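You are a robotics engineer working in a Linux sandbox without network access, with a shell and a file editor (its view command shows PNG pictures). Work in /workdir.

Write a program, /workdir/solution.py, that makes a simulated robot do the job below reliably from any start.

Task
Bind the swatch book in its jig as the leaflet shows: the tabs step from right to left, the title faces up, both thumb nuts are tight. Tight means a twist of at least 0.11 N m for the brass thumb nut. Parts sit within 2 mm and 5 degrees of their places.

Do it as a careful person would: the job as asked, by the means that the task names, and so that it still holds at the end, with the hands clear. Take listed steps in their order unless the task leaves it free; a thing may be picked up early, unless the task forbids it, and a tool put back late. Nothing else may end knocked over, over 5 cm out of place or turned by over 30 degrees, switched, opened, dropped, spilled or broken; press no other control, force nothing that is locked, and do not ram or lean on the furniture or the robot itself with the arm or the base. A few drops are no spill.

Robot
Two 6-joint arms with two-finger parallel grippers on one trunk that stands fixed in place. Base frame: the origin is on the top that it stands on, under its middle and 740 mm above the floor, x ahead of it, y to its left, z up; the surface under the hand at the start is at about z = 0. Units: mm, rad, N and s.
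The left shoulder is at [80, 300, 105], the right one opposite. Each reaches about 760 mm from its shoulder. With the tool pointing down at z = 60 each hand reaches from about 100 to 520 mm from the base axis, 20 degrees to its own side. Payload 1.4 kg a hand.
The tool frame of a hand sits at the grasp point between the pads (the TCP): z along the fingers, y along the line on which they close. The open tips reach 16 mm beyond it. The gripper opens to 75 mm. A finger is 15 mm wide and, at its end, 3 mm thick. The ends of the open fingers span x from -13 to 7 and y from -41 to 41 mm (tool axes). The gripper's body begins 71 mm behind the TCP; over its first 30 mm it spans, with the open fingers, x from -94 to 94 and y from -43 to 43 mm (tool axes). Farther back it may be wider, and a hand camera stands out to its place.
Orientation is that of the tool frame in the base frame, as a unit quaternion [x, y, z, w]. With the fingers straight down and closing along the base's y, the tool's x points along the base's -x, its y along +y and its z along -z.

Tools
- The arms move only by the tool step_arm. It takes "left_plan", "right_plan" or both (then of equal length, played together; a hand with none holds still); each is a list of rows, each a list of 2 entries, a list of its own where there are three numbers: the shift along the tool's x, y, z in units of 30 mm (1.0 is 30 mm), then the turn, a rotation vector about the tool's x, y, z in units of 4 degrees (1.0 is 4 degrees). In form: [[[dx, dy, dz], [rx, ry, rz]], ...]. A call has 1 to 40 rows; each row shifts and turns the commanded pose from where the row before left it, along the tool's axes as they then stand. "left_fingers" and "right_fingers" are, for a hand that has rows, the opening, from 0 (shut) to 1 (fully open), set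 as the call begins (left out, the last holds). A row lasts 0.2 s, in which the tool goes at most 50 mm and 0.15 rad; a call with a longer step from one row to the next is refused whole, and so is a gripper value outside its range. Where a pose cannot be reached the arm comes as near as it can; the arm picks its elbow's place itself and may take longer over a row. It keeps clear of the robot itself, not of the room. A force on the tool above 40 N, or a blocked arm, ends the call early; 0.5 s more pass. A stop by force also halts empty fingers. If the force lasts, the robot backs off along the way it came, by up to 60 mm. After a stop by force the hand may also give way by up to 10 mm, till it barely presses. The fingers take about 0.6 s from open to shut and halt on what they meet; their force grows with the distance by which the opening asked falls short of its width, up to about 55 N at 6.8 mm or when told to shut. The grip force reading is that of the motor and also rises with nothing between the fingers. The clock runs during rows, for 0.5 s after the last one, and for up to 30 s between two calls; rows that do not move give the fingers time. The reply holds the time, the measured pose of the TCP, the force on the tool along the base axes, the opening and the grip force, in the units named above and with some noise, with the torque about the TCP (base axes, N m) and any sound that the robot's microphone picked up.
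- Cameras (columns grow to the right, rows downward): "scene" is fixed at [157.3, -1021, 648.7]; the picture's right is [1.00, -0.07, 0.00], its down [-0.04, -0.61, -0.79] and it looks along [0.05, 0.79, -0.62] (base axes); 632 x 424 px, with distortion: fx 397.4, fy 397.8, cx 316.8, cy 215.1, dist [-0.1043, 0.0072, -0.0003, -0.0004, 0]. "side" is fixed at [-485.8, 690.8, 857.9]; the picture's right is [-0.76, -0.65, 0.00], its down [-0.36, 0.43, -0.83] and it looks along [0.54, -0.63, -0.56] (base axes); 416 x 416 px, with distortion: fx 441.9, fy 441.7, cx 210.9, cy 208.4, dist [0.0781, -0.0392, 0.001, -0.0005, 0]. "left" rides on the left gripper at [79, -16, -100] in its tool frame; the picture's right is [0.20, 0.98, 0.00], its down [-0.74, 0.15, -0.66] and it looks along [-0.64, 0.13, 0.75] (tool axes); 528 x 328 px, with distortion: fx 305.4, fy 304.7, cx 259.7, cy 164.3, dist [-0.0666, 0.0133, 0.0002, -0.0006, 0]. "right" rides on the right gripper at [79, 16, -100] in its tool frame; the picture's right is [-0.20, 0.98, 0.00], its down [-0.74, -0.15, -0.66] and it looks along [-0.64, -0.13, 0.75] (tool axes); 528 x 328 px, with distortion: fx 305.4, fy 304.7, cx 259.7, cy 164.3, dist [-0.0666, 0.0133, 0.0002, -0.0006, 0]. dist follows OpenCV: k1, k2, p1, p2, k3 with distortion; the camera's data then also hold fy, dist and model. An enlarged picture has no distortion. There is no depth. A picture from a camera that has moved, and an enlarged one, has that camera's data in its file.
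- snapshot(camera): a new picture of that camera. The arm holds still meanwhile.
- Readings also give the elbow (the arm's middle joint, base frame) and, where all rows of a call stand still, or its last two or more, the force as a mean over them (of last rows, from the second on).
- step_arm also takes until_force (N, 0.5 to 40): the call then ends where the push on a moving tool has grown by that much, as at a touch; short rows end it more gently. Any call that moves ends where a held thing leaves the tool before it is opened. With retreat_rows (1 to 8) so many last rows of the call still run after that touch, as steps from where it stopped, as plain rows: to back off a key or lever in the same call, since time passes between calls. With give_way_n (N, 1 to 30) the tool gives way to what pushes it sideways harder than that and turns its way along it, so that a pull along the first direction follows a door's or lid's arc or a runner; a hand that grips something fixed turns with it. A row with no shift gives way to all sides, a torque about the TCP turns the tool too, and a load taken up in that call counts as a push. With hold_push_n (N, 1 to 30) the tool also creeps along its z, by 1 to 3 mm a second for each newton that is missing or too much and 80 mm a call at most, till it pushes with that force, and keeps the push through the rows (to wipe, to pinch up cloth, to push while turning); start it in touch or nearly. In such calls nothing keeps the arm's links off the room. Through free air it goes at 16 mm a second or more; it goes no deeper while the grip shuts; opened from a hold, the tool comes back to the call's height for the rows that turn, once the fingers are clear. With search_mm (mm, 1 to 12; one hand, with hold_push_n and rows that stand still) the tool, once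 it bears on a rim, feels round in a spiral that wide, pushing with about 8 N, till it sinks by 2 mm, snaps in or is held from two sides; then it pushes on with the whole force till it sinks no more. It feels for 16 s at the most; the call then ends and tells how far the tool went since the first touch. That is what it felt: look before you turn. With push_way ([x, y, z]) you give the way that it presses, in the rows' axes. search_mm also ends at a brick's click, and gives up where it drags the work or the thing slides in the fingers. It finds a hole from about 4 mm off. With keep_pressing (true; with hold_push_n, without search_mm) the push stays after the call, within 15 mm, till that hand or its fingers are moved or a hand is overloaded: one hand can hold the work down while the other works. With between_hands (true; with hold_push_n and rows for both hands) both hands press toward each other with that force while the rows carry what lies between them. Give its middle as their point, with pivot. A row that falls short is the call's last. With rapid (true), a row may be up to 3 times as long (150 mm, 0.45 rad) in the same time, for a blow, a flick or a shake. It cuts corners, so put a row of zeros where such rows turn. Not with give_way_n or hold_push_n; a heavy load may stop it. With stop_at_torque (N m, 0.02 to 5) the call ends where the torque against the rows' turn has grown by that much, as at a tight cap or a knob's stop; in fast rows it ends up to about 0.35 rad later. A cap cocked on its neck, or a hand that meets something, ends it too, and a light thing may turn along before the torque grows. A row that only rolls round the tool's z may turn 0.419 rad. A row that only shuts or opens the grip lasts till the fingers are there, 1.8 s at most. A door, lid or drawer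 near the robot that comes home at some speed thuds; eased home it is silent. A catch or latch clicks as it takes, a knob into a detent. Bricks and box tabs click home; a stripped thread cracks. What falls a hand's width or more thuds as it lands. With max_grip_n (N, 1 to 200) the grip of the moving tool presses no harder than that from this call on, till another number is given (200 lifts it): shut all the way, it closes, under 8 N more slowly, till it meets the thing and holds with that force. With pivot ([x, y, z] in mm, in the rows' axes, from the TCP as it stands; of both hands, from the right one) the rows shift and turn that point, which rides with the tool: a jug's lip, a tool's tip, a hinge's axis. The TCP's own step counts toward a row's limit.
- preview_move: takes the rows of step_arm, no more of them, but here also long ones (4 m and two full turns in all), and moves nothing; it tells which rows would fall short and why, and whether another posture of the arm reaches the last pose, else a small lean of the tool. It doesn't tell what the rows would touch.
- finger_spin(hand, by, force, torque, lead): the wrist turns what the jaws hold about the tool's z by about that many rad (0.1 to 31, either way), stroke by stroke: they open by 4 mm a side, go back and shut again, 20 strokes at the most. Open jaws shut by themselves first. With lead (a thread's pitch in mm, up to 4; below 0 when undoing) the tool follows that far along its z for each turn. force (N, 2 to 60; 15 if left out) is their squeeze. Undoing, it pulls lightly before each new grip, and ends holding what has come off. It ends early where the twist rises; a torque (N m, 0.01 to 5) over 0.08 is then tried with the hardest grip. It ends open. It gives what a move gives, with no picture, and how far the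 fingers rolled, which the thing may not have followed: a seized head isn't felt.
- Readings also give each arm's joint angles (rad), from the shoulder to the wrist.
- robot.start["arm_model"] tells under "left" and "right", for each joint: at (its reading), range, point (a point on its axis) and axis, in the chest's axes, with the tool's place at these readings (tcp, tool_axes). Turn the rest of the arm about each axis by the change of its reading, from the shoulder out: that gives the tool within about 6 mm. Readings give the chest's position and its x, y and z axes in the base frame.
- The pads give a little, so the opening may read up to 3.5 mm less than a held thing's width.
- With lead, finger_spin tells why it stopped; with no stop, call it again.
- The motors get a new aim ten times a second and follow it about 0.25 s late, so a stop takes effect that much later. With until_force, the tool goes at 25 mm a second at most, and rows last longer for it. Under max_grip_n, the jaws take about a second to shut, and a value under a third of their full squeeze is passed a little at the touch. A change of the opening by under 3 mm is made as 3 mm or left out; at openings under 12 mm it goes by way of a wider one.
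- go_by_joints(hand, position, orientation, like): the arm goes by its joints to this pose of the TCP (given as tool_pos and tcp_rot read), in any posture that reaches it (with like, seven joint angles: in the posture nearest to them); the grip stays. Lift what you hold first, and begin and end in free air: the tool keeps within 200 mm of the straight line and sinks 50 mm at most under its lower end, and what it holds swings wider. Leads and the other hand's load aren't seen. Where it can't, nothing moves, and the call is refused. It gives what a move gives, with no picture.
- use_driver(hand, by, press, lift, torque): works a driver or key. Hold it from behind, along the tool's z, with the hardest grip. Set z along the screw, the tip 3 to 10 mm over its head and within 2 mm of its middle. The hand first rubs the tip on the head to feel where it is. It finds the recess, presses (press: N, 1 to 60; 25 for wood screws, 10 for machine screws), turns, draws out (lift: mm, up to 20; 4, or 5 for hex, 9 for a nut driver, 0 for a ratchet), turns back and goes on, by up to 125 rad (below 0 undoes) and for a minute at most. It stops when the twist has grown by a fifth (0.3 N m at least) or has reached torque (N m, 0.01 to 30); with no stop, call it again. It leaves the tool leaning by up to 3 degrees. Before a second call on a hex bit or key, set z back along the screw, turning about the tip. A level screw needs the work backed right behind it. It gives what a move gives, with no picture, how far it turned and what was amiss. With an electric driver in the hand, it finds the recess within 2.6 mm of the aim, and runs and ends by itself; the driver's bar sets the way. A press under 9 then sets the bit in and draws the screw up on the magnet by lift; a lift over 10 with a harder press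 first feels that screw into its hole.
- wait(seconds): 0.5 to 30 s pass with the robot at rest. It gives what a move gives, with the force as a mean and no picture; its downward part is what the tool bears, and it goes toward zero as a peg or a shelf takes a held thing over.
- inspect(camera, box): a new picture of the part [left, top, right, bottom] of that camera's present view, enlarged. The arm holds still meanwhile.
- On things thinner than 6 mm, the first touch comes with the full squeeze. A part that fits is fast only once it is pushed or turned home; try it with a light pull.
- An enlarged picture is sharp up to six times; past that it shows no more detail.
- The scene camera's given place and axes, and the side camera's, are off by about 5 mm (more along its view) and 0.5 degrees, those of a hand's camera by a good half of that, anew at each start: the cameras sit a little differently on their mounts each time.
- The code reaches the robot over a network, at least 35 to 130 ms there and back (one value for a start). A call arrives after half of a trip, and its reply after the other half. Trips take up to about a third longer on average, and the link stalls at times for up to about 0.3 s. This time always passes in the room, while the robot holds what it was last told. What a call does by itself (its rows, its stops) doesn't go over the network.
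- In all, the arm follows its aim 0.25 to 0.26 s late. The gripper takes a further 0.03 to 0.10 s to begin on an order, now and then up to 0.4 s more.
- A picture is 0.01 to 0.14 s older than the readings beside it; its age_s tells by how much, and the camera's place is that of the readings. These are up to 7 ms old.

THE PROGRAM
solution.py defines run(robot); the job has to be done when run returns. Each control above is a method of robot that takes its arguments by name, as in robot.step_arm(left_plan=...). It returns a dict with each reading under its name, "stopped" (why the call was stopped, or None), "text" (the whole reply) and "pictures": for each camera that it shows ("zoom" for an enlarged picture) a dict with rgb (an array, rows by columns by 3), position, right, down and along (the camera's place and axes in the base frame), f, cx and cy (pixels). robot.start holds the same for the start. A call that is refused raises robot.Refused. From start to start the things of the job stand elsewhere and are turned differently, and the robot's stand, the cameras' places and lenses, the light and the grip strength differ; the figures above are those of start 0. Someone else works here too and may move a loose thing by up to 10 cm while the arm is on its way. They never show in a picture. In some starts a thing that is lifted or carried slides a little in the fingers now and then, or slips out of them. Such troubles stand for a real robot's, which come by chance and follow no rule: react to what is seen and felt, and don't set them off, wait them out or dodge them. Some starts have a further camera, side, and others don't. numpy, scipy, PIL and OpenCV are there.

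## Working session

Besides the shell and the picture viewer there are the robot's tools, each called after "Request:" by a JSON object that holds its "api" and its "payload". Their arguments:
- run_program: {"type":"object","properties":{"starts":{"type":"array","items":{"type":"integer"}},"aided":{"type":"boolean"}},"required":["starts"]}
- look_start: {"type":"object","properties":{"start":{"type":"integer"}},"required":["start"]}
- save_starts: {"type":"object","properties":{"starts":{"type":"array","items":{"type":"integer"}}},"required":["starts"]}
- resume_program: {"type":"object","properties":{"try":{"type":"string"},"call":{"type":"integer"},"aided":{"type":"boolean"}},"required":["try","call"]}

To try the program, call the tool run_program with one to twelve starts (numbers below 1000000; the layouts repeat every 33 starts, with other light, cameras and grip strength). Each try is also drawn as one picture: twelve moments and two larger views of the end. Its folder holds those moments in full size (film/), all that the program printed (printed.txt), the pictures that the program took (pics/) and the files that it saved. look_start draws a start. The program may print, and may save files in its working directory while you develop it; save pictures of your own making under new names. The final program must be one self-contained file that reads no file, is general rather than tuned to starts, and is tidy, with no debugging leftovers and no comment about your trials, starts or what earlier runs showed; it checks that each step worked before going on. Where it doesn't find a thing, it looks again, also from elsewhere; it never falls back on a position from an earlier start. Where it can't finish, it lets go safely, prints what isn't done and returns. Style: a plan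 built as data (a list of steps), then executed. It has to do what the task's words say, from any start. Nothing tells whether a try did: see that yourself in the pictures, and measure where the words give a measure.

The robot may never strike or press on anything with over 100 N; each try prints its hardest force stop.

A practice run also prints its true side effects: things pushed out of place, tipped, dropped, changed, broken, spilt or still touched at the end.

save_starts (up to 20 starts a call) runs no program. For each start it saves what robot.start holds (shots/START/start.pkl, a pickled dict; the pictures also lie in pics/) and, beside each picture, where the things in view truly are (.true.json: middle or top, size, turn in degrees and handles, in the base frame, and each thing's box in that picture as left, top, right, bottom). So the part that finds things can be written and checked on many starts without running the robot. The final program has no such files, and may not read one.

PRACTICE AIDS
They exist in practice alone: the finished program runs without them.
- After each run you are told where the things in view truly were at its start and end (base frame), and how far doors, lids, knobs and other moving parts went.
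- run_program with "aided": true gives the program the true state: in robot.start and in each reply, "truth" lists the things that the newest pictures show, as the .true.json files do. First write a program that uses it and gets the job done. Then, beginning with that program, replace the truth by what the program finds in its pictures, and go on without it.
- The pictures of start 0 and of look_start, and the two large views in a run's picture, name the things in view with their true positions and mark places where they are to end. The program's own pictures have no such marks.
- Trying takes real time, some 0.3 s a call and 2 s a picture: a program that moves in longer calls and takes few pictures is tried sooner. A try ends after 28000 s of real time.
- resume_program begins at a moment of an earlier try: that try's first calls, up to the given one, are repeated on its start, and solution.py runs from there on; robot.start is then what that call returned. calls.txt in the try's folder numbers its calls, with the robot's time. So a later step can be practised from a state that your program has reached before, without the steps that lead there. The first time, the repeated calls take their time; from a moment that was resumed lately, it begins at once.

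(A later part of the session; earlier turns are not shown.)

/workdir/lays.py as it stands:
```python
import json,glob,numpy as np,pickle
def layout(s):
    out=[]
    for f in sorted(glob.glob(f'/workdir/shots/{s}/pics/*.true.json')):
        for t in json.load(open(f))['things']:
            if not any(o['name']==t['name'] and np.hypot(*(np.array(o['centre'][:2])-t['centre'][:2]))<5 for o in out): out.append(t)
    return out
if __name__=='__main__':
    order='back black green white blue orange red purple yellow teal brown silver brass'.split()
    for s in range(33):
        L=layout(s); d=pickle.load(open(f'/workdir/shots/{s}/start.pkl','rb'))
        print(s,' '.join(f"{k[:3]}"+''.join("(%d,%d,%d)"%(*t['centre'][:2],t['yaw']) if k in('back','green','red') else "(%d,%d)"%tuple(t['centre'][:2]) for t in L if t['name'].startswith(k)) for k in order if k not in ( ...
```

```bash
cd /workdir && cat src/p7.py
```

```text
# ---------------------------------------------------------------- handling the parts

THREAD_LENGTH = 4.5
HOVER = {'board': 3, 'washer': 5, 'nut': 8}
NUT_OPENING = 44
GRIP_HEIGHT = 4.0
PRESS = 5.0
TWIST = 0.16
MOST_TURNING = 75


class Binder(Workplace):
    """Brings the parts to the jig. While a part is in the hand, grip is the tool's pose in the part's frame."""

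    def __init__(self, robot, parts):
        super().__init__(robot, parts)
        self.arm = self.part = self.grip = None

    def look_at(self, part, place):
        return self.arm.zoom(place[:3, 3], 62) if part.round else self.arm.look()

    def find(self, part, route):
        """Go over a part with open fingers and see where exactly it lies."""
        arm = self.arm = route.arm
        self.engage(arm)
        arm.reset_command()
        self.map.loosen(part, (2, 2, 3, 0.001, 0.001, 0.01))
        hover = max(45, POST_TOP + 35 - part.place[2, 3]) if self.jig.covers(part.place[:3, 3], 20) else 45
        arm.travel(shift(z=hover) @ pick_pose(arm, part, route.grip), gap=part.size[1] + 18)
        view = arm.zoom(part.place[:3, 3], 90) if part.round else arm.look()
        if not self.track(view, part, 24, 0.75):
            part.lose(part.place)
            self.sight_part(arm.look(), part)
            raise Trouble(f'the {part.name} is not where it was')

    def pick(self, part, route):
        def over(height):
            return shift(z=height) @ pick_pose(arm, part, route.grip)

        arm = self.arm
        for allowed in (1.5, 1.5, 1.5, 2, 2.5):
            arm.settle(over(10))
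            if not self.track(self.look_at(part, part.place), part, 16, 0.7):
                raise Trouble(f'the {part.name} is not clear to see')
            if apart(arm.tool, over(10)) < allowed:
                break
        on_table = part.place[2, 3] < 3
        depth = -3.5 if part.kind == 'nut' else 2.5 if on_table else 1.8 if part.kind == 'board' else -1.0
        arm.sink(over(-depth), give=3)
        dbg('  down', (inv(over(0)) @ arm.tool)[:3, 3], arm.reply[arm.side + '_ft_force'], part.place[:3, 3])  # DEBUG
        if arm.tool[2, 3] > over(part.size[2])[2, 3]:
            arm.blocked.append(over(0))
            raise Trouble(f'the fingers do not get down beside the {part.name}')
        grip = route.grip @ shift(*(inv(over(0)) @ arm.tool)[:3, 3] * (1, 0, 1))
        arm.grip(0)
        dbg('  gap', arm.gap)  # DEBUG
        if abs(arm.gap - part.size[1] + 1.3) > 2.4:
            arm.grip(part.size[1] + 18)
            raise Trouble(f'the fingers missed the {part.name}')
        self.part, self.grip = part, grip
        arm.rise(25)

    @property
    def held(self):
        """The pose in the room of the part in the hand."""
        return self.arm.tool @ inv(self.grip)

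    def check_hold(self):
        """See how the part sits in the fingers. Gives the view, with the part masked.

        Less of its outline is asked of a nut, whose far rim mirrors the table.
        """
        arm, part = self.arm, self.part
        least = 0.6 if part.kind == 'nut' else 0.8
        if arm.gap < part.size[1] - 5:
            raise Trouble(f'the {part.name} has left the fingers')
        view = self.look_at(part, self.held)
        expected, doubt = inv(self.grip @ arm.mount), variances(2, 0.5, 1.5, 0.02, 0.06, 0.02)
        fit = fit_outline(view, expected, part.outline, (1.5, 0.7, 0.5), doubt)
        if fit.share < least:
            rolls = {0.0, round(self.grip[2, 1] * np.sign(self.grip[1, 1]), 1)}
            starts = [expected @ nudge([x, 0, z, roll, tilt, 0])
                      for x in (-6, -3, 0, 3, 6) for z in (-2, 0, 2) for roll in rolls for tilt in (-0.15, 0, 0.15)]
            fit = max((fit_outline(view, expected, part.outline, (3, 1.5, 0.7), 9 * doubt, start) for start in starts),
                      key=lambda fit: merit(fit) - surprise(fit))
        dbg('  hold', fit.change * D6, '%.2f' % fit.share, fit.count, arm.gap)  # DEBUG
        if fit.share < 0.85 or np.abs(fit.change[:3]).max() > 2: pic('hold', view, [(fit.place, part.outline, G_)])  # DEBUG
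        if fit.share < least - 0.15:
            raise Trouble(f'the {part.name} does not show in the fingers')
        self.grip = inv(arm.mount @ fit.place)
        return self.without_part(view)

    def without_part(self, view):
        view.hide([carry(inv(self.grip @ self.arm.mount), solid) for solid in self.part.solids()], 0.8)
        return view

    def let_go(self):
        """Open the fingers and lift them off the part, which stays where it is."""
        arm, part = self.arm, self.part
        self.map.put(part, self.held, (3, 3, 3, 0.04, 0.04, 0.04))
        arm.grip(part.size[1] + 10)
        self.part = None
        arm.rise(30)

    def set_down(self, spot):
        arm, part = self.arm, self.part
        target = stance(arm, part, spot) @ self.grip
        arm.travel(shift(z=18) @ target)
        arm.sink(shift(z=-12) @ target)
        dbg('  set', (inv(target) @ arm.tool)[:3, 3], arm.reply[arm.side + '_ft_force'])  # DEBUG
        self.let_go()
        self.map.put(part, levelled(part.place, spot[2, 3]), (4, 4, 0.3, 0.003, 0.003, 0.04))

    def seat_pose(self, place, height):
        """The tool's pose that holds the part over a place, with its underside at that height."""
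        return stance(self.arm, self.part, levelled(place, height)) @ self.grip

    def misalignment(self, seat):  # DEBUG
        holes = np.zeros((1, 3)) if self.part.round else HOLES  # DEBUG
        return (carry(self.held, holes) - carry(self.posts.place @ seat, holes))[:, :2]  # DEBUG
    def miss(self, seat):
        """How far, at the most, a hole of the part in the hand is from the axis of its post."""
        holes = np.zeros((1, 3)) if self.part.round else HOLES
        return np.linalg.norm((carry(self.held, holes) - carry(self.posts.place @ seat, holes))[:, :2], axis=1).max()

    @property
    def depth(self):
        """How far the underside of the part in the hand is below the posts' ends."""
        return POST_TOP - self.held[2, 3]

    def see_top(self, reach):
        """See how the part sits in the fingers, and take the hand's bearings from the top of the stack."""
        view = self.check_hold()
        return self.track(self.without_part(self.arm.look()) if self.part.round else view, self.top, reach, 0.7)

    def see_post(self, post, seat):
        """Take the hand's bearings from an enlarged picture of a post and the stack around it."""
        arm = self.arm
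        view = self.without_part(arm.zoom(carry(self.posts.place, (*post[:2], (post[2] + seat[2, 3]) / 2)), 80))
        self.track(view, self.top, 3, 0.7)
        if self.track(view, self.posts, 3, 0.75):
            return True
        self.map.loosen(arm, [0] * 6 + [3, 3, 0])
        return self.track(view, self.posts, 12, 0.88)

    def lookout(self, book, seat, height, points, margin):
        """The handiest pose of the tool, that high over the posts, that shows points of the book so many mm clear of the hand."""
        arm = self.arm
        view = self.without_part(arm.masked(arm.first_picture))
        view.hidden[:20] = 255
        room = cv2.distanceTransform(np.pad(view.hidden == 0, 1).astype(np.uint8), cv2.DIST_L2, 5)[1:-1, 1:-1]
        steps = np.array([(x, y) for x in range(-48, 49, 8) for y in range(-100, 101, 4)])
        tools = self.seat_pose(book @ seat, POST_TOP + height) + np.zeros((len(steps), 4, 4))
        tools[:, :2, 3] += steps @ book[:2, :2].T
        cameras = tools @ arm.mount
        seen = (carry(book, points) - cameras[:, None, :3, 3]) @ cameras[:, :3, :3]
        clear = view.sample(view.project(seen), room) * seen[..., 2] / view.focal[0]
        costs = effort(arm, tools) + np.linalg.norm(steps, axis=1) / 15 + 25 * np.maximum(0, 1 - clear / margin).mean(1)
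        dbg('  lookout', steps[costs.argmin()], clear[costs.argmin()], costs.min())  # DEBUG
        if np.isinf(costs.min()):
            raise Trouble(f'the {arm.side} arm cannot hold the {self.part.name} over the posts')
        return tools[costs.argmin()]

    def approach(self, seat):
        """Bring the part to the book and find its posts from well above; with a board, once more from close beside them.

        Gives the line of sight from the posts to the camera.
        """
        arm = self.arm
        posts = [post for post in POSTS if abs(post[0] - seat[0, 3]) < self.part.size[0] / 2]
        whole = [(x, y, z) for x, y, top in posts for z in (top, seat[2, 3])]
        if self.part.round:
            whole += [(1.5 * seat[0, 3], y, seat[2, 3]) for y in (-8, 20)]
        arm.travel(self.lookout(self.jig.place, seat, 26, whole, 16), height=100)
        self.map.tie(self.top, self.jig, (1, 1, 0.1, 0.002, 0.002, 0.012))
        if not self.see_top(16):
            self.map.loosen(arm, [0.008] * 6 + [3, 3, 3])
            if not self.see_top(24):
                raise Trouble('the book is not clear to see')
        self.map.tie(self.posts, self.top, (0.6, 0.6, 0.1, 0.001, 0.001, 0.012))
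        if not self.part.round:
            arm.settle(self.lookout(self.posts.place, seat, 22, whole, 12))
            self.see_top(7)
        self.map.loosen(arm, [0] * 6 + [1, 1, 1])
        if not any([self.see_post(post, seat) for post in posts]):
            self.map.loosen(arm, [0.008] * 6 + [3, 3, 3])
            raise Trouble('the posts are not clear to see')
        near = max(posts, key=lambda post: post[0] * self.grip[0, 0])
        if not self.part.round:
            target = self.lookout(self.posts.place, seat, 5, [near], 7)
            arm.settle(target, via=[arm.overhead(target, arm.tool[2, 3])])
            self.track(self.without_part(arm.zoom(carry(self.posts.place, near), 62)), self.posts, 3, 0.75)
        return (arm.tool @ arm.mount)[:3, 3] - carry(self.posts.place, near)

    def align(self, seat):
        """Hold the part a little over the posts, in line with them."""
        for allowed in np.geomspace(0.6, 1.6, 16):
            self.arm.settle(self.seat_pose(self.posts.place @ seat, POST_TOP + HOVER[self.part.kind]))
            dbg('  settle', self.misalignment(seat).ravel(), self.held[2, 3], self.arm.friction * 100)  # DEBUG
            if self.miss(seat) < allowed + 0.2:
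                self.see_over_posts()
                dbg('  seen', self.misalignment(seat).ravel(), self.held[2, 3])  # DEBUG
                if self.miss(seat) < allowed:
                    return
        raise Trouble(f'the {self.part.name} does not come in line with the posts')

    def see_over_posts(self):
        """See where the part is while it is over its posts. A board hides the book then, so only its hold is seen."""
        if self.part.round:
            self.see_top(7)
        else:
            self.check_hold()

    def locate(self, part):
        """Make sure that the jig and a part are on the map."""
        if part.place is None and part.missed_at is not None:
            self.search(part)
        if part.place is None or self.jig.place is None:
            self.survey()
        if part.place is None or self.jig.place is None:
            raise Trouble(f'the {part.name if part.place is None else "jig"} is not to be seen')
        if part.kind == 'washer' and self.rests:
            part.slat = yaw_of(min(self.rests, key=lambda rest: apart(rest.place, part.place)).place) + np.pi / 2

    def is_on_posts(self, part, seat):
        miss = inv(self.jig.place @ seat) @ part.place
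        return apart(miss, np.eye(4)) < 6 and miss[2, 3] < 8 and lean_of(miss) < 6 * DEG and (part.round or abs(yaw_of(miss)) < 5 * DEG)

    def bring(self, part, seat):
        """Get a part into a hand that can take it to its seat, by way of the table where that is needed.

        The hand stays empty if the part turns out to be on the posts already.
        """
        for _ in range(5):
            self.locate(part)
            present = self.part and Hold(self.arm, self.grip, 0.0)
            route = plan_route(self.arms, part, self.jig.place @ seat, *self.free_spots(part), present)
            if route is None:
                if not present:
                    part.lose(part.place)
                raise Trouble(f'no arm can bring the {part.name} to the jig')
            dbg('route', part.name, offset(part.place) * D6, route.arm.side, gripstr(route.grip), None if route.spot is None else offset(route.spot)[[0, 1, 5]] * D6[[0, 1, 5]], 't', route.arm.reply['time_s'])  # DEBUG
            if not present:
                self.find(part, route)
                if self.is_on_posts(part, seat):
                    return
                self.pick(part, route)
            if route.spot is None:
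                return
            self.check_hold()
            self.set_down(route.spot)
        raise Trouble(f'the {part.name} cannot be brought to the jig')

    def has_entered(self, seat, lean):
        """Whether the posts are in the holes of the part in the hand. A nut that is close enough centres itself."""
        self.see_over_posts()
        dbg('  on posts', self.misalignment(seat).ravel(), self.held[2, 3], lean_of(self.held) / DEG, self.arm.reply[self.arm.side + '_ft_force'])  # DEBUG
        if self.part.kind == 'nut':
            return self.miss(seat) < (2.3 if self.depth > 1.2 else 1.6)
        return self.depth > 3 and lean_of(self.held) < lean

    def has_caught(self):
        """Whether the hand holds a nut that would take the book along if it were lifted; a short, light pull tells."""
        arm, before = self.arm, self.arm.q
        if not (self.part.kind == 'nut' and abs(self.depth) < 5 and self.jig.covers(self.held[:3, 3])):
            return False
        depth = self.depth
        arm.rise(7, speed=4)
        lift = depth - self.depth
        self.map.loosen(arm, [0.006] * 6 + [2, 2, 3])
        self.see_top(7)
        dbg('  pulled', depth, lift, self.depth, arm.reply[arm.side + '_ft_force'])  # DEBUG
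        caught = depth - self.depth < max(lift / 2, 2)
        if caught:
            arm.go([before], speed=4, free=False)
        return caught

    def set_on_posts(self, seat):
        """Get the part in the hand over the posts' ends.

        The height at which the ends hold a board up tells by how much the camera misjudged their distance.
        """
        arm, sight = self.arm, None
        for count, bias in enumerate((0, 0, 0, 1.3, -1.3)):
            if sight is None:
                sight = self.approach(seat)
            aim = seat @ shift(x=0 if self.part.round else bias)
            self.align(aim)
            arm.sink(self.seat_pose(self.posts.place @ aim, POST_TOP - 7))
            if self.has_entered(seat, (3 + count) * DEG) or self.has_caught():
                return
            misjudged = carry(self.held, HOLES)[:, 2].max() - POST_TOP
            if count == 0 and not self.part.round and 1 < abs(misjudged) < 7:
                arm.errors[6:] -= misjudged * sight / sight[2]
                dbg('  misjudged', misjudged, sight)  # DEBUG
            else:
                sight = None
            arm.rise(14, speed=6)
        raise Trouble(f'the {self.part.name} does not go on the posts')

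    def check_seated(self, part, seat):
        """Make sure that a part which the fingers have left lies on its seat."""
        part.loose = False
        for reach in (7, 16):
            self.map.put(part, self.jig.place @ seat, (1.5, 1.5, 1, 0.01, 0.01, 0.015))
            if self.track(self.look_at(part, part.place), part, reach, 0.75 if part.round else 0.6):
                dbg('  seated', offset(inv(self.jig.place @ seat) @ part.place) * D6)  # DEBUG
                return
            self.arm.rise(20)
            self.map.loosen(self.arm, [0.004] * 6 + [2, 2, 2])
        part.lose(part.place)
        raise Trouble(f'the {part.name} does not show on the posts')

    def thread(self, part, seat):
        """Bring a board or a washer down over the posts and leave it on the stack."""
        self.bring(part, seat)
        if self.part:
            self.set_on_posts(seat)
            tips = min(0, carry(self.grip, [(6, 0, FINGER_END), (-7, 0, FINGER_END)])[:, 2].min())
            height = seat[2, 3] - tips + 2
            self.arm.sink(shift(z=height - self.held[2, 3]) @ self.arm.tool, give=8)
            dbg('  rel', self.misalignment(seat).ravel(), self.held[2, 3] - height, self.arm.reply[self.arm.side + '_ft_force'])  # DEBUG
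            if self.held[2, 3] > height + 7:
                raise Trouble(f'the {part.name} sticks on the posts')
            self.let_go()
        self.check_seated(part, seat)
        if part.kind == 'board':
            self.top.outline = stacked(part.outline, seat)

    def find_nut(self, nut):
        """Place a nut on its post as the hand sees it now, which varies a little with the wrist's turn."""
        for step in (2.5, 5):
            view = self.arm.zoom(nut.place[:3, 3], 62)
            expected, doubt = inv(view.camera) @ nut.place, variances(3, 3, 0.5, 0.02, 0.02, 0.01)
            fit = max((fit_outline(view, expected, nut.outline, (step, 1.5, 0.8), doubt, expected @ start) for start in around(step)),
                      key=merit)
            dbg('  nut', fit.change * D6, '%.2f' % fit.share, fit.count); pic('nut', view, [(fit.place, nut.outline, G_)])  # DEBUG
            if fit.share > 0.7:
                nut.place = levelled(view.camera @ fit.place)
                return
        raise Trouble(f'the {nut.name} does not show on its post')

    def start_thread(self, nut, seat):
        """Set a nut on the start of its post's thread."""
        self.bring(nut, seat)
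        if self.part:
            self.set_on_posts(seat)
            self.let_go()
        self.check_seated(nut, shift(z=THREAD_LENGTH) @ seat)

    def orbit(self, nut, first, last, step=0.12, drift=(0, 0), height=GRIP_HEIGHT):
        """Joint readings that swing the fingers about a nut from one angle to another, while its axis seems to drift by so much."""
        return self.arm.solve(np.array([shift(*np.multiply(share, drift)) @ astride(self.arm, nut, height, first + share * (last - first))
                                        for share in np.linspace(0, 1, int(abs(last - first) / step) + 2)[1:]]))

    def wind_back(self, nut, sweep):
        """Swing the open fingers back to the start of a stroke, and leave every joint taut the way it will turn."""
        arm = self.arm
        for allowed in (1.8, 1.8, 2, 2.5, 3):
            path = self.orbit(nut, -yaw_of(inv(stance(arm, nut, nut.place)) @ arm.tool), sweep.first)
            way = np.where(self.orbit(nut, sweep.first, sweep.last)[-1] < path[-1] - 0.002, -1, 1)
            arm.go([*path[:-1], *[path[-1] - 0.012 * way] * 2, path[-1]], speed=8)
            self.find_nut(nut)
            miss = (arm.tool - astride(arm, nut, GRIP_HEIGHT, sweep.first))[:3, 3]
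            dbg('  line', miss, 'z', nut.place[2, 3], 'at', nut.place[:2, 3], 'tilt', arm.tool[:2, 2] / DEG, 'sag', arm.sag * 100, 'fr', arm.friction * 100)  # DEBUG
            if np.linalg.norm(miss * (1, 1, 0.6)) < allowed:
                return
        raise Trouble(f'the fingers do not come in line with the {nut.name}')

    def rehearse(self, nut, sweep):
        """Make a stroke with open fingers, and tell how far the nut seems to drift on the way."""
        self.wind_back(nut, sweep)
        near = nut.place
        self.arm.follow(self.orbit(nut, sweep.first, sweep.last))
        self.find_nut(nut)
        far, nut.place = nut.place, near
        dbg('  drift', (far - near)[:3, 3], (self.arm.tool - astride(self.arm, nut, GRIP_HEIGHT, sweep.last))[:3, 3])  # DEBUG
        return (far - near)[:2, 3]

    def stroke(self, nut, sweep, drift, gently):
        """Grip a nut and turn it, pressing down a little, till the stroke ends or the twist rises; tell if it rose."""
        arm = self.arm
        arm.grip(0)
        try:
            if abs(arm.gap - nut.size[1] + 1.3) > 2.4:
                raise Trouble(f'the fingers missed the {nut.name}')
            arm.follow(self.orbit(nut, sweep.first, sweep.last, 0.04 if gently else 0.12, drift, GRIP_HEIGHT - PRESS), stop_at_torque=TWIST)
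        except Stopped:
            if arm.gap < nut.size[1] - 5:
                raise
            return True
        finally:
            dbg('  stroke', gently, (arm.tool - astride(arm, nut, GRIP_HEIGHT, 0))[:3, 3] - np.r_[drift, 0], 'q6', arm.q[5], 'tilt', arm.tool[:2, 2] / DEG, None if arm.command is None else (arm.command - arm.q) * 100, arm.reply[arm.side + '_ft_force'], arm.reply[arm.side + '_wrist_torque'], 't', arm.reply['time_s'])  # DEBUG
            arm.grip(NUT_OPENING)
            arm.reset_command()
        return False

    def tighten(self, nut, sweep):
        """Run a nut down stroke by stroke, till it resists, and resists a second, gentle try as well."""
        drift, resisted = self.rehearse(nut, sweep), False
        for _ in range(int(MOST_TURNING / (sweep.last - sweep.first))):
            self.wind_back(nut, sweep)
            before, resisted = resisted, self.stroke(nut, sweep, drift, gently=resisted)
            if before and resisted:
                return
        raise Trouble(f'the {nut.name} does not come tight')

    def check_nut(self, nut, seat, sweep):
        """From above, make sure that the book lies in the jig and a nut is on its post."""
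        arm = self.arm = sweep.arm
        self.engage(arm)
        arm.travel(astride(arm, nut, 30, np.clip(0, sweep.first, sweep.last)), gap=NUT_OPENING)
        self.map.loosen(arm, [0.004] * 6 + [2, 2, 2])
        if not self.track(arm.look(), self.top, 16, 0.6):
            raise Trouble('the book does not show in its jig')
        self.check_seated(nut, levelled(seat, nut.place[2, 3]))

    def screw(self, nut, seat):
        """Screw a nut on its post and tighten it."""
        if nut.loose:
            self.start_thread(nut, seat)
        sweep = plan_sweep(self.arms, nut)
        self.check_nut(nut, seat, sweep)
        dbg('sweep', sweep.arm.side, *sweep[1:]); checkpoint(self, 'set')  # DEBUG
        self.tighten(nut, sweep)
        self.check_nut(nut, seat, sweep)
        dbg('  nut height', nut.place[2, 3])  # DEBUG
        if nut.place[2, 3] > seat[2, 3] + 0.65 * THREAD_LENGTH:
            raise Trouble(f'the {nut.name} sticks above its washer')

    def recover(self):
        """After trouble, take note of a part that has left the hand, lift the hand clear and swing it away from the mast."""
        arm, part = self.arm, self.part
        if part and arm.gap < part.size[1] - 5:
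            part.lose(self.held)
            self.part = None
        if self.part and self.has_caught():
            self.let_go()
        if arm and not arm.parked:
            try:
                arm.rise(max(0, POST_TOP + 45 - arm.tool[2, 3]), speed=8)
            finally:
                arm.go([arm.overhead(arm.tool, POST_TOP + 45) * (0.85, 1, 1, 1, 1, 1)], free=False)

    def put_back(self):
        """Lay the part in the hand on the handiest free spot of the table, or a board where it came from."""
        part = self.part
        spots, costs = self.free_spots(part)
        if not part.round and lean_of(part.place) < DEG and part.place[2, 3] < SLAT_TOP + 2:
            spots, costs = np.r_[spots, [part.place]], np.r_[costs, 3]
        costs = costs + effort(self.arm, stance(self.arm, part, spots) @ self.grip)
        if not np.isfinite(costs).any():
            raise Trouble(f'there is no room for the {part.name}')
        self.set_down(spots[costs.argmin()])

    def calibrate(self):
        """Find where each hand's camera truly sits; where the fingertips don't stand out, try again elsewhere."""
        for arm in self.arms:
            found = arm.find_mount(View(arm.first_picture, arm))
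            for posture in LOOKOUTS[arm.side][1:]:
                if not found:
                    self.engage(arm)
                    self.raise_arm(arm, posture, gap=60)
                    found = arm.find_mount(View(self.robot.snapshot(camera=arm.side)['pictures'][arm.side], arm))
            dbg('mount', found, offset(inv(arm.given_mount) @ arm.mount) * D6)  # DEBUG
```

```bash
cd /workdir && cat src/p8.py src/dbg.py src/e0.py; cat cov.py; cat plantest.py; cat ed.py; diff -rq src src_bak8
```

```text
# ---------------------------------------------------------------- the plan

Step = namedtuple('Step', 'part action seat')
ATTEMPTS = 10
COLOURS = ['black', 'purple', 'blue', 'teal', 'green', 'yellow', 'orange', 'red', 'white']


def make_plan():
    """The leaflet's steps: each part, what is done with it, and its seat in the jig's frame."""
    tabs = [(4 - k) * TAB_PITCH for k in range(len(COLOURS))]
    boards = [Thing(f'{colour} board', 'board', BOARD, board_outline(tab), tab) for colour, tab in zip(COLOURS, tabs)]
    boards.append(Thing('front cover', 'board', BOARD, board_outline(None)))
    top = layer(len(boards))[2, 3]
    plan = [Step(board, Binder.thread, layer(k)) for k, board in enumerate(boards)]
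    for kind, size, outline, action, z in (('washer', WASHER, washer_outline, Binder.thread, top),
                                           ('nut', NUT, nut_outline, Binder.screw, top + WASHER[2])):
        plan += [Step(Thing(f'{which} {kind}', kind, size, outline), action, shift(*post[:2], z))
                 for which, post in zip(('first', 'second'), POSTS)]
    return plan


def carry_out(binder, step):
    """Do a step, with fresh attempts after trouble; tell if it is done."""
    for attempt in range(ATTEMPTS):
        try:
            if attempt:
                binder.recover()
            if attempt % 2 == 0 and binder.part:
                binder.put_back()
            checkpoint(binder, step.part.name)  # DEBUG
            step.action(binder, step.part, step.seat)
            return True
        except (Trouble, binder.robot.Refused) as trouble:
            print(f'{step.part.name}, attempt {attempt + 1}: {trouble}')
            dbg('TROUBLE', step.part.name, attempt, trouble)  # DEBUG
            binder.robot.snapshot(camera='scene'); checkpoint(binder, 'trouble')  # DEBUG
    return False


def withdraw(binder):
    """Empty the hand and take both arms clear of the work."""
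    actions = [binder.recover, lambda: binder.part and binder.put_back()] + [lambda arm=arm: binder.park(arm) for arm in binder.arms]
    for action in actions:
        try:
            action()
        except (Trouble, binder.robot.Refused) as trouble:
            print(f'While withdrawing: {trouble}')


def run(robot):
    robot = Counted(robot); pickle.dump(robot.start, open('start.pkl', 'wb'))  # DEBUG
    plan = make_plan()
    binder = Binder(robot, [step.part for step in plan])
    binder.calibrate()
    execute(binder, plan)


def execute(binder, plan):
    while plan and carry_out(binder, plan[0]):
        plan.pop(0)
    withdraw(binder)
    print('Not done: ' + ', '.join(step.part.name for step in plan) if plan else 'The book is bound.')

import pickle, time
np.set_printoptions(precision=2,suppress=True,linewidth=200)
D6=np.array([1,1,1,1/DEG,1/DEG,1/DEG])
G_,R_=(0,255,0),(0,0,255)
LOG=open('log.txt','w'); NPIC=[0]
def dbg(*a):
    print(NPIC[0],*[round(float(x),2) if isinstance(x,(float,np.floating)) else x for x in a],file=LOG); LOG.flush()
def pic(name,view,items,s=1.5,keep=None):
    if keep: pickle.dump(dict(png=cv2.imencode('.png',np.dstack([view.image.astype(np.uint8),view.hidden]))[1],focal=view.focal,centre=view.centre,lens=view.lens,expected=keep[0],fit=tuple(keep[1]),name=name),open('k%03d.pkl'%NPIC[0],'wb'))
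    im=cv2.resize(view.image[...,::-1].astype(np.uint8),None,fx=s,fy=s,interpolation=cv2.INTER_CUBIC)
    for place,outline,c in items:
        uv=view.project(carry(place,outline(inv(place)[:3,3])[:,:3]))
        for u in uv[view.shows(uv)]: cv2.circle(im,tuple(np.round(((u+.5)*s-.5)*16).astype(int)),14,c,-1,cv2.LINE_AA,4)
    cv2.imwrite('d%03d_%s.jpg'%(NPIC[0],name.replace(' ','')),im); NPIC[0]+=1
def gripstr(g):
    return 'x%.0f yaw%.0f tilt%.0f roll%.0f'%(carry(g,(0,0,16))[0],yaw_of(g)/DEG,-np.arcsin(g[2,0])/DEG,np.arcsin(g[2,1])/DEG)
class Counted:
    def __init__(s,robot,n=0): s._r=robot; s.n=n; s.start=robot.start; s.Refused=robot.Refused
    def __getattr__(s,k):
        f=getattr(s._r,k)
        def call(**a):
            s.n+=1; return f(**a)
        return call
AF='blocked errors sag friction way command mount parked q gap reply'.split()
def checkpoint(W,tag):
    st=dict(arms=[{k:getattr(a,k) for k in AF} for a in W.arms],things=[(t.place,t.loose,t.missed_at) for t in W.things],spread=W.map.spread,
            top=W.top.place,post=W.posts.place,rests=[(t.size,t.place) for t in W.rests],w={k:getattr(W,k) for k in 'bare extent surveys grip'.split()},arm=W.arms.index(W.arm) if W.arm else None,part=W.things.index(W.part) if W.part else None,n=W.robot.n,tag=tag)
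    for a in st['arms']: a['reply']={k:v for k,v in a['reply'].items() if k!='pictures'}
    pickle.dump(st,open('ck_%d.pkl'%W.robot.n,'wb')); dbg('CK',tag,'call',W.robot.n,'t',max(a.reply['time_s'] for a in W.arms))
def restore(robot,plan,folder,n):
    st=pickle.load(open('/workdir/runs/%s/ck_%d.pkl'%(folder,n),'rb'))
    robot=Counted(robot,n); robot.start=pickle.load(open('/workdir/runs/%s/start.pkl'%folder,'rb')); pickle.dump(robot.start,open('start.pkl','wb'))
    W=Binder(robot,[s.part for s in plan])
    for a,d in zip(W.arms,st['arms']): a.__dict__.update(d)
    for t,p in zip(W.things,st['things']): t.place,t.loose,t.missed_at=(*p,None)[:3]
    W.map.spread=st['spread']; W.__dict__.update(st['w']); W.map.last_seen_from={a:a.q for a in W.arms}
    W.arm=None if st['arm'] is None else W.arms[st['arm']]; W.part=None if st['part'] is None else W.things[st['part']]
    k=sum(not t.loose for t in W.parts[:10]); W.posts.place=st.get('post'); W.top.place=st.get('top')
    if k: W.top.outline=stacked(W.parts[k-1].outline,layer(k-1))
    W.map.spread=np.pad(W.map.spread,(0,120-len(W.map.spread)))
    for size,place in st.get('rests',[]): W.rests.append(Thing('rest','fixture',size)); W.rests[-1].place=place
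    if not W.rests and W.jig.place is not None: W.outline_rests()
    return W

import pickle,numpy as np,sys,os,shutil
shutil.copy('/workdir/solution.py','/tmp/sol.py')
sys.path[:0]=['/tmp','/workdir']; os.chdir('/tmp')
from sol import *
from lays import layout
class R: pass
r=R(); r.start=pickle.load(open('/workdir/shots/0/start.pkl','rb')); plan=make_plan(); W=Binder(r,[p.part for p in plan])
rng=np.random.default_rng(0); B=[]
for s in range(33):
    L=layout(s)
    for p in W.parts[:10]:
        c=[t for t in L if t['name'].startswith('brown' if p.tab is None else p.name.split()[0])]
        for _ in range(4 if c else 0):
            P=shift(*(c[0]['centre'][:2]+rng.normal(0,22,2)),12,c[0]['yaw']*DEG)
            B.append(carry(P,np.vstack([[(p.tab or 0,-30,3)],plain_outline(np.array([0,0,400.]))[:,:3]])))
B=np.array(B); views={}
for a in W.arms: a.gap=0; views[a.side]=a.masked(a.first_picture)
def cover(look,change):
    ok=np.zeros(len(B),int)
    for side,ps in look.items():
        for p in ps:
            v=views[side]; v.q=p+np.r_[change,0,0,0]; sh=v.shows(v.pixels(B)); ok+=sh[:,0]&(sh.mean(1)>.85)
    return ok
def mk(step,n,m):
    return {'right':[surveying(b,1) for b in np.linspace(-1,1.4,n)]+[surveying(b,-1) for b in (.5,.15)],'left':[surveying(b,1) for b in np.linspace(-.2,1.4,m)]+[surveying(b,-1) for b in (.5,.15)]}
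for name,look,chs in (('old',mk(.4,7,5),[(0,0,0),(-.2,.15,-.25),(-.1,-.15,.1)]),
    ('old+',mk(.4,7,5),[(0,0,0),(-.25,.15,-.25),(-.1,-.15,.1),(-.3,0,0),(-.05,.15,-.25),(-.2,-.15,.1)]),
    ('.27',mk(.27,10,7),[(0,0,0),(-.09,.15,-.25),(-.18,-.15,.1),(-.13,0,0),(-.22,.15,-.25),(-.04,-.15,.1)]),
    ('.2',mk(.2,13,9),[(0,0,0),(-.07,.15,-.25),(-.13,-.15,.1)]),
    ('.2b',mk(.2,13,9),[(0,0,0),(-.07,.25,-.42),(-.13,-.25,.2)]),
    ('.27b',mk(.27,10,7),[(0,0,0),(-.09,.25,-.42),(-.18,-.25,.2)])):
    c=np.cumsum([cover(look,ch) for ch in chs],0); print(name,len(B),(c==0).sum(1), B[c[-1]==0].mean(1)[:4,:2].round().tolist())
a=W.arms[0]
for ch in [(0,0,0),(0,.15,-.25),(0,-.15,.1),(0,.25,-.42),(0,-.25,.2)]:
    T=a.tool_at(surveying(0,1)+np.r_[ch,0,0,0]); print(ch,T[:3,3],(T@a.mount)[:3,3],(T@a.mount)[:3,2])
import pickle,numpy as np,sys,os,time,shutil
shutil.copy('/workdir/solution.py','/tmp/sol.py')
sys.path[:0]=['/tmp','/workdir']; os.chdir('/tmp')
from sol import *
from lays import layout
class R: pass
for s in map(int,sys.argv[1:]):
    r=R(); r.start=pickle.load(open(f'/workdir/shots/{s}/start.pkl','rb')); plan=make_plan(); W=Binder(r,[p.part for p in plan]); L=layout(s)
    for p in W.parts:
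        key={'washer':'silver','nut':'brass'}.get(p.kind,'brown' if p.tab is None else p.name.split()[0])
        c=[t for t in L if t['name'].startswith(key)]
        if c:
            t=c[-1 if p.name.startswith('second') else 0]; p.place=shift(*t['centre'][:2],p.support,t['yaw']*DEG)
    N={p.name.split()[0]:p.place for p in W.parts[:10]}
    rests=[N['black']@shift(-85,0),N['red']@shift(85,92)]
    y=(rests[0][1,3]+rests[1][1,3])/2; y=min((-220,-170,-120,-70,-20,30),key=lambda v:abs(v-y))
    W.jig.place={20:shift(342,-181,0,-np.pi/4),31:shift(164,-220,0,-np.pi/2)}.get(s,shift(264,y,0,-np.pi/2))
    W.bare[:]=True
    for P in rests: W.bare&=~(np.abs(carry(inv(P),TABLE)[...,:2])<(150,130)).all(-1)
    for x,y0,a,b in ((60,300,38,102),(60,-300,38,102),(0,0,45,45)): W.bare&=~(np.abs(TABLE[...,:2]-(x,y0))<(a,b)).all(-1)
    for t in W.things:
        if t.place is not None: W.extent+=list(carry(t.place,box_corners(-t.size/2,t.size/2))[:,:2])
    out=[];t0=time.time()
    for st in plan:
        p=st.part; o=p.name[:3]+':'
        if p.place is None: continue
        if p.kind=='washer': p.slat=yaw_of(min(rests,key=lambda r:apart(r,p.place)))+np.pi/2
        if not p.round and os.environ.get('R'): p.place=W.jig.place@st.seat; continue
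        for k in range(4):
            try: rt=plan_route(W.arms,p,W.jig.place@st.seat,*W.free_spots(p))
            except Trouble: rt=None
            if rt is None: o+='FAIL'; break
            g=rt.grip; to=W.jig.place@st.seat if rt.spot is None else rt.spot
            c=min(clearance(rt.arm,T) for T in (pick_pose(rt.arm,p,g),stance(rt.arm,p,to)@g)); x=carry(g,(0,0,16))[0]*np.sign(g[0,0]); tl=-np.arcsin(g[2,0])/DEG
            o+=rt.arm.side[0].upper()+('%d'%round(x) if not p.round and abs(x-13)>1 else '')+('t%d'%round(tl) if abs(tl)>1 else '')+('y%d'%round(yaw_of(g)/DEG) if p.round and abs(yaw_of(g))>.1 else '')+('r' if abs(g[2,1])>.1 else '')+('c%d'%c if c<22 else '')
            p.place=to
            if rt.spot is None: break
        if p.kind=='nut' and 'FAIL' not in o:
            p.place=shift(z=4.5)@p.place
            try: [setattr(a,'parked',a is not rt.arm) for a in W.arms]; sw=plan_sweep(W.arms,p); o+='' if sw[0] is rt.arm else '>'; sw=sw[1:]
            except Trouble: sw=(0,0)
            o+='[%.1f %.1f]'%sw
        out.append(o)
    print(s,round(W.jig.place[1,3]),' '.join(out),'%.0fs'%(time.time()-t0),flush=True)
def sub(f,a,b,n=1):
    f='/workdir/src/'+f
    s=open(f).read(); assert s.count(a)==n,(f,a,s.count(a)); open(f,'w').write(s.replace(a,b))
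def between(f,a,b,new):
    f='/workdir/src/'+f
    s=open(f).read(); assert s.count(a)==1,(f,a,s.count(a)); i=s.index(a); j=s.index(b,i+1) if b else len(s); open(f,'w').write(s[:i]+new+s[j:])
```

```bash
cd /workdir && grep -n "SURVEY\|route\|TROUBLE\|^[0-9]* round" runs/048_start152/log.txt | cut -c1-330 | tail -50; ls runs/048_start152/ck_* | tail -30 | tr '\n' ' '
```

```text
4:0 round first nut [ 519.87 -195.51   -4.01] 1.0 84 [ 515.   -195.11    2.8 ] True
5:0 round second nut [467.12 -97.9   -3.41] 1.0 84 [465.11 -96.82   2.76] True
6:0 round first washer [344.11  42.06  14.2 ] 1.0 60 [343.38  40.54  16.99] False
7:0 round second washer [ 699.2  -428.96    1.16] 1.0 60 [ 699.33 -430.85   -0.17] False
8:0 SURVEY [('jig', [360, -178, 0, -45]), ('black ', [559, -477, 12, -128]), ('purple', [185, 18, 12, -139]), ('blue b', [609, -275, 12, 50]), ('teal b', [322, 137, 12, 42]), ('green ', [491, -416, 12, -131]), ('yellow', [128, 82, 12, -137]), ('orange', [675, -332, 12, 47]), ('red bo', [242, -48, 12, 39]), ('white ', [621, -528,
9:0 route black board [ 558.66 -477.14   11.52   -0.26    0.36 -128.2 ] right x25 yaw0 tilt-0 roll-13 [ 328. -412. -120.] t 108.9
28:4 route black board [ 327.23 -412.23    0.     -0.     -0.   -119.52] right x-13 yaw180 tilt-0 roll0 None t 160.8
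67:18 route purple board [ 185.9    18.82   11.98    0.04   -0.04 -138.48] right x13 yaw0 tilt-0 roll0 None t 224.9
118:30 route blue board [ 610.41 -271.56   11.94    0.04    0.01   50.52] right x-13 yaw180 tilt24 roll0 None t 312.0
163:42 route teal board [321.32 138.35  11.96  -0.02  -0.01  42.51] right x-13 yaw180 tilt16 roll0 None t 391.5
214:54 route green board [ 493.38 -413.22   12.     -0.1     0.2  -130.82] right x-25 yaw180 tilt-0 roll0 None t 485.8
251:66 route yellow board [ 127.47   83.18   11.96   -0.01   -0.04 -136.37] right x13 yaw0 tilt-0 roll0 None t 543.9
341:86 route orange board [ 677.02 -326.97   11.72    0.04    0.01   47.77] right x-67 yaw-174 tilt23 roll-13 [ 344. -396.   45.] t 682.0
357:93 route orange board [ 345.   -396.15    0.      0.      0.     45.01] right x13 yaw180 tilt-0 roll0 None t 736.4
403:106 route red board [242.49 -45.7   11.98  -0.01   0.    39.8 ] right x-13 yaw180 tilt-0 roll0 None t 809.2
439:117 route white board [ 624.68 -523.18   11.94    0.03   -0.01   48.75] right x-25 yaw-168 tilt42 roll-13 [ 312. -364.  -60.] t 862.6
457:122 route white board [ 311.89 -363.31    0.      0.      0.    -59.51] right x-13 yaw180 tilt-0 roll0 None t 913.0
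500:133 route front cover [261.99 203.85  11.99  -0.    -0.01  39.88] right x-13 yaw180 tilt24 roll0 None t 977.6
536:146 route first washer [338.74  46.66  11.98   0.01   0.01   0.03] right x0 yaw0 tilt-0 roll0 None t 1038.0
572:155 TROUBLE second washer 0 no arm can bring the second washer to the jig
575:155 round second washer [ 719.36 -425.07    9.48] 1.0 60 [ 713.74 -423.31   14.47] False
576:155 TROUBLE second washer 1 no arm can bring the second washer to the jig
579:155 round second washer [ 715.1  -419.74    9.52] 1.0 60 [ 712.63 -418.81   11.28] False
580:155 TROUBLE second washer 2 no arm can bring the second washer to the jig
583:155 round second washer [ 711.83 -419.31   10.72] 1.0 60 [ 710.57 -418.69   10.93] False
584:155 TROUBLE second washer 3 no arm can bring the second washer to the jig
587:155 round second washer [ 713.64 -419.89    9.67] 1.0 60 [ 711.47 -419.07   10.83] False
588:155 TROUBLE second washer 4 no arm can bring the second washer to the jig
591:155 round second washer [ 714.94 -420.07    9.44] 1.0 60 [ 712.12 -419.15   11.51] False
592:155 TROUBLE second washer 5 no arm can bring the second washer to the jig
595:155 round second washer [ 713.7  -419.45    9.63] 1.0 60 [ 711.44 -418.6    10.82] False
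596:155 TROUBLE second washer 6 no arm can bring the second washer to the jig
599:155 round second washer [ 713.69 -419.52    9.86] 1.0 60 [ 711.98 -418.9    10.61] False
600:155 TROUBLE second washer 7 no arm can bring the second washer to the jig
603:155 round second washer [ 713.14 -419.09   10.02] 1.0 60 [ 711.59 -418.44   10.52] False
604:155 TROUBLE second washer 8 no arm can bring the second washer to the jig
607:155 round second washer [ 712.44 -419.53   12.17] 1.0 60 [ 711.67 -419.08   11.79] False
608:155 TROUBLE second washer 9 no arm can bring the second washer to the jig
runs/048_start152/ck_104.pkl runs/048_start152/ck_148.pkl runs/048_start152/ck_188.pkl runs/048_start152/ck_232.pkl runs/048_start152/ck_265.pkl runs/048_start152/ck_338.pkl runs/048_start152/ck_402.pkl runs/048_start152/ck_433.pkl runs/048_start152/ck_495.pkl runs/048_start152/ck_529.pkl runs/048_start152/ck_562.pkl runs/048_start152/ck_563.pkl runs/048_start152/ck_565.pkl runs/048_start152/ck_569.pkl runs/048_start152/ck_571.pkl runs/048_start152/ck_575.pkl runs/048_start152/ck_577.pkl runs/048_start152/ck_581.pkl runs/048_start152/ck_583.pkl runs/048_start152/ck_587.pkl runs/048_start152/ck_589.pkl runs/048_start152/ck_593.pkl runs/048_start152/ck_595.pkl runs/048_start152/ck_599.pkl runs/048_start152/ck_601.pkl runs/048_start152/ck_605.pkl runs/048_start152/ck_607.pkl runs/048_start152/ck_611.pkl runs/048_start152/ck_613.pkl runs/048_start152/ck_617.pkl 
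```

```bash
cd /workdir && ls runs | grep -E "start(20|53|86|119|152)$"; for d in $(ls -d runs/*_start{20,53,86,119,152} 2>/dev/null); do echo $d; grep -h "route second washer\|route first washer" $d/log.txt 2>/dev/null | cut -c1-200; done; python3 -c "
from lays import layout
for t in layout(20): print(t['name'],t['centre'],t['yaw'])
"
```

```text
009_start20
012_start20
031_start20
034_start53
035_start53
042_start86
047_start119
048_start152
runs/009_start20
runs/012_start20
runs/031_start20
runs/034_start53
runs/035_start53
runs/042_start86
129 route first washer [338.49  40.99  11.99   0.01   0.    -0.02] right x0 yaw0 tilt8 roll0 None t 1050.8
137 route second washer [ 695.63 -423.05   11.99   -0.      0.      0.42] right x0 yaw0 tilt43 roll0 [ 376. -364.    0.] t 1108.5
141 route second washer [ 382.67 -364.71    0.      0.      0.    167.92] right x0 yaw0 tilt-0 roll0 None t 1151.8
runs/047_start119
runs/048_start152
146 route first washer [338.74  46.66  11.98   0.01   0.01   0.03] right x0 yaw0 tilt-0 roll0 None t 1038.0
black swatch board [527.0, -463.0, 14.0] -129.0
purple swatch board [165.0, 20.0, 14.0] -139.0
blue swatch board [591.0, -278.0, 14.0] 50.0
teal swatch board [308.0, 129.0, 14.0] 42.0
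green swatch board [463.0, -406.0, 14.0] -131.0
yellow swatch board [108.0, 84.0, 14.0] -137.0
orange swatch board [655.0, -335.0, 14.0] 47.0
red swatch board [229.0, -54.0, 14.0] 39.0
white swatch board [601.0, -527.0, 14.0] 48.0
brown front cover [248.0, 198.0, 14.0] 39.0
silver washer [323.0, 36.0, 14.0] -49.0
silver washer [683.0, -426.0, 14.0] -41.0
brass thumb nut [443.0, -98.0, 6.0] -34.0
brass thumb nut [495.0, -199.0, 6.0] -99.0
binding post carton [339.0, 453.0, 30.0] -48.0
slatted rest [236.0, 74.0, 6.0] -49.0
```

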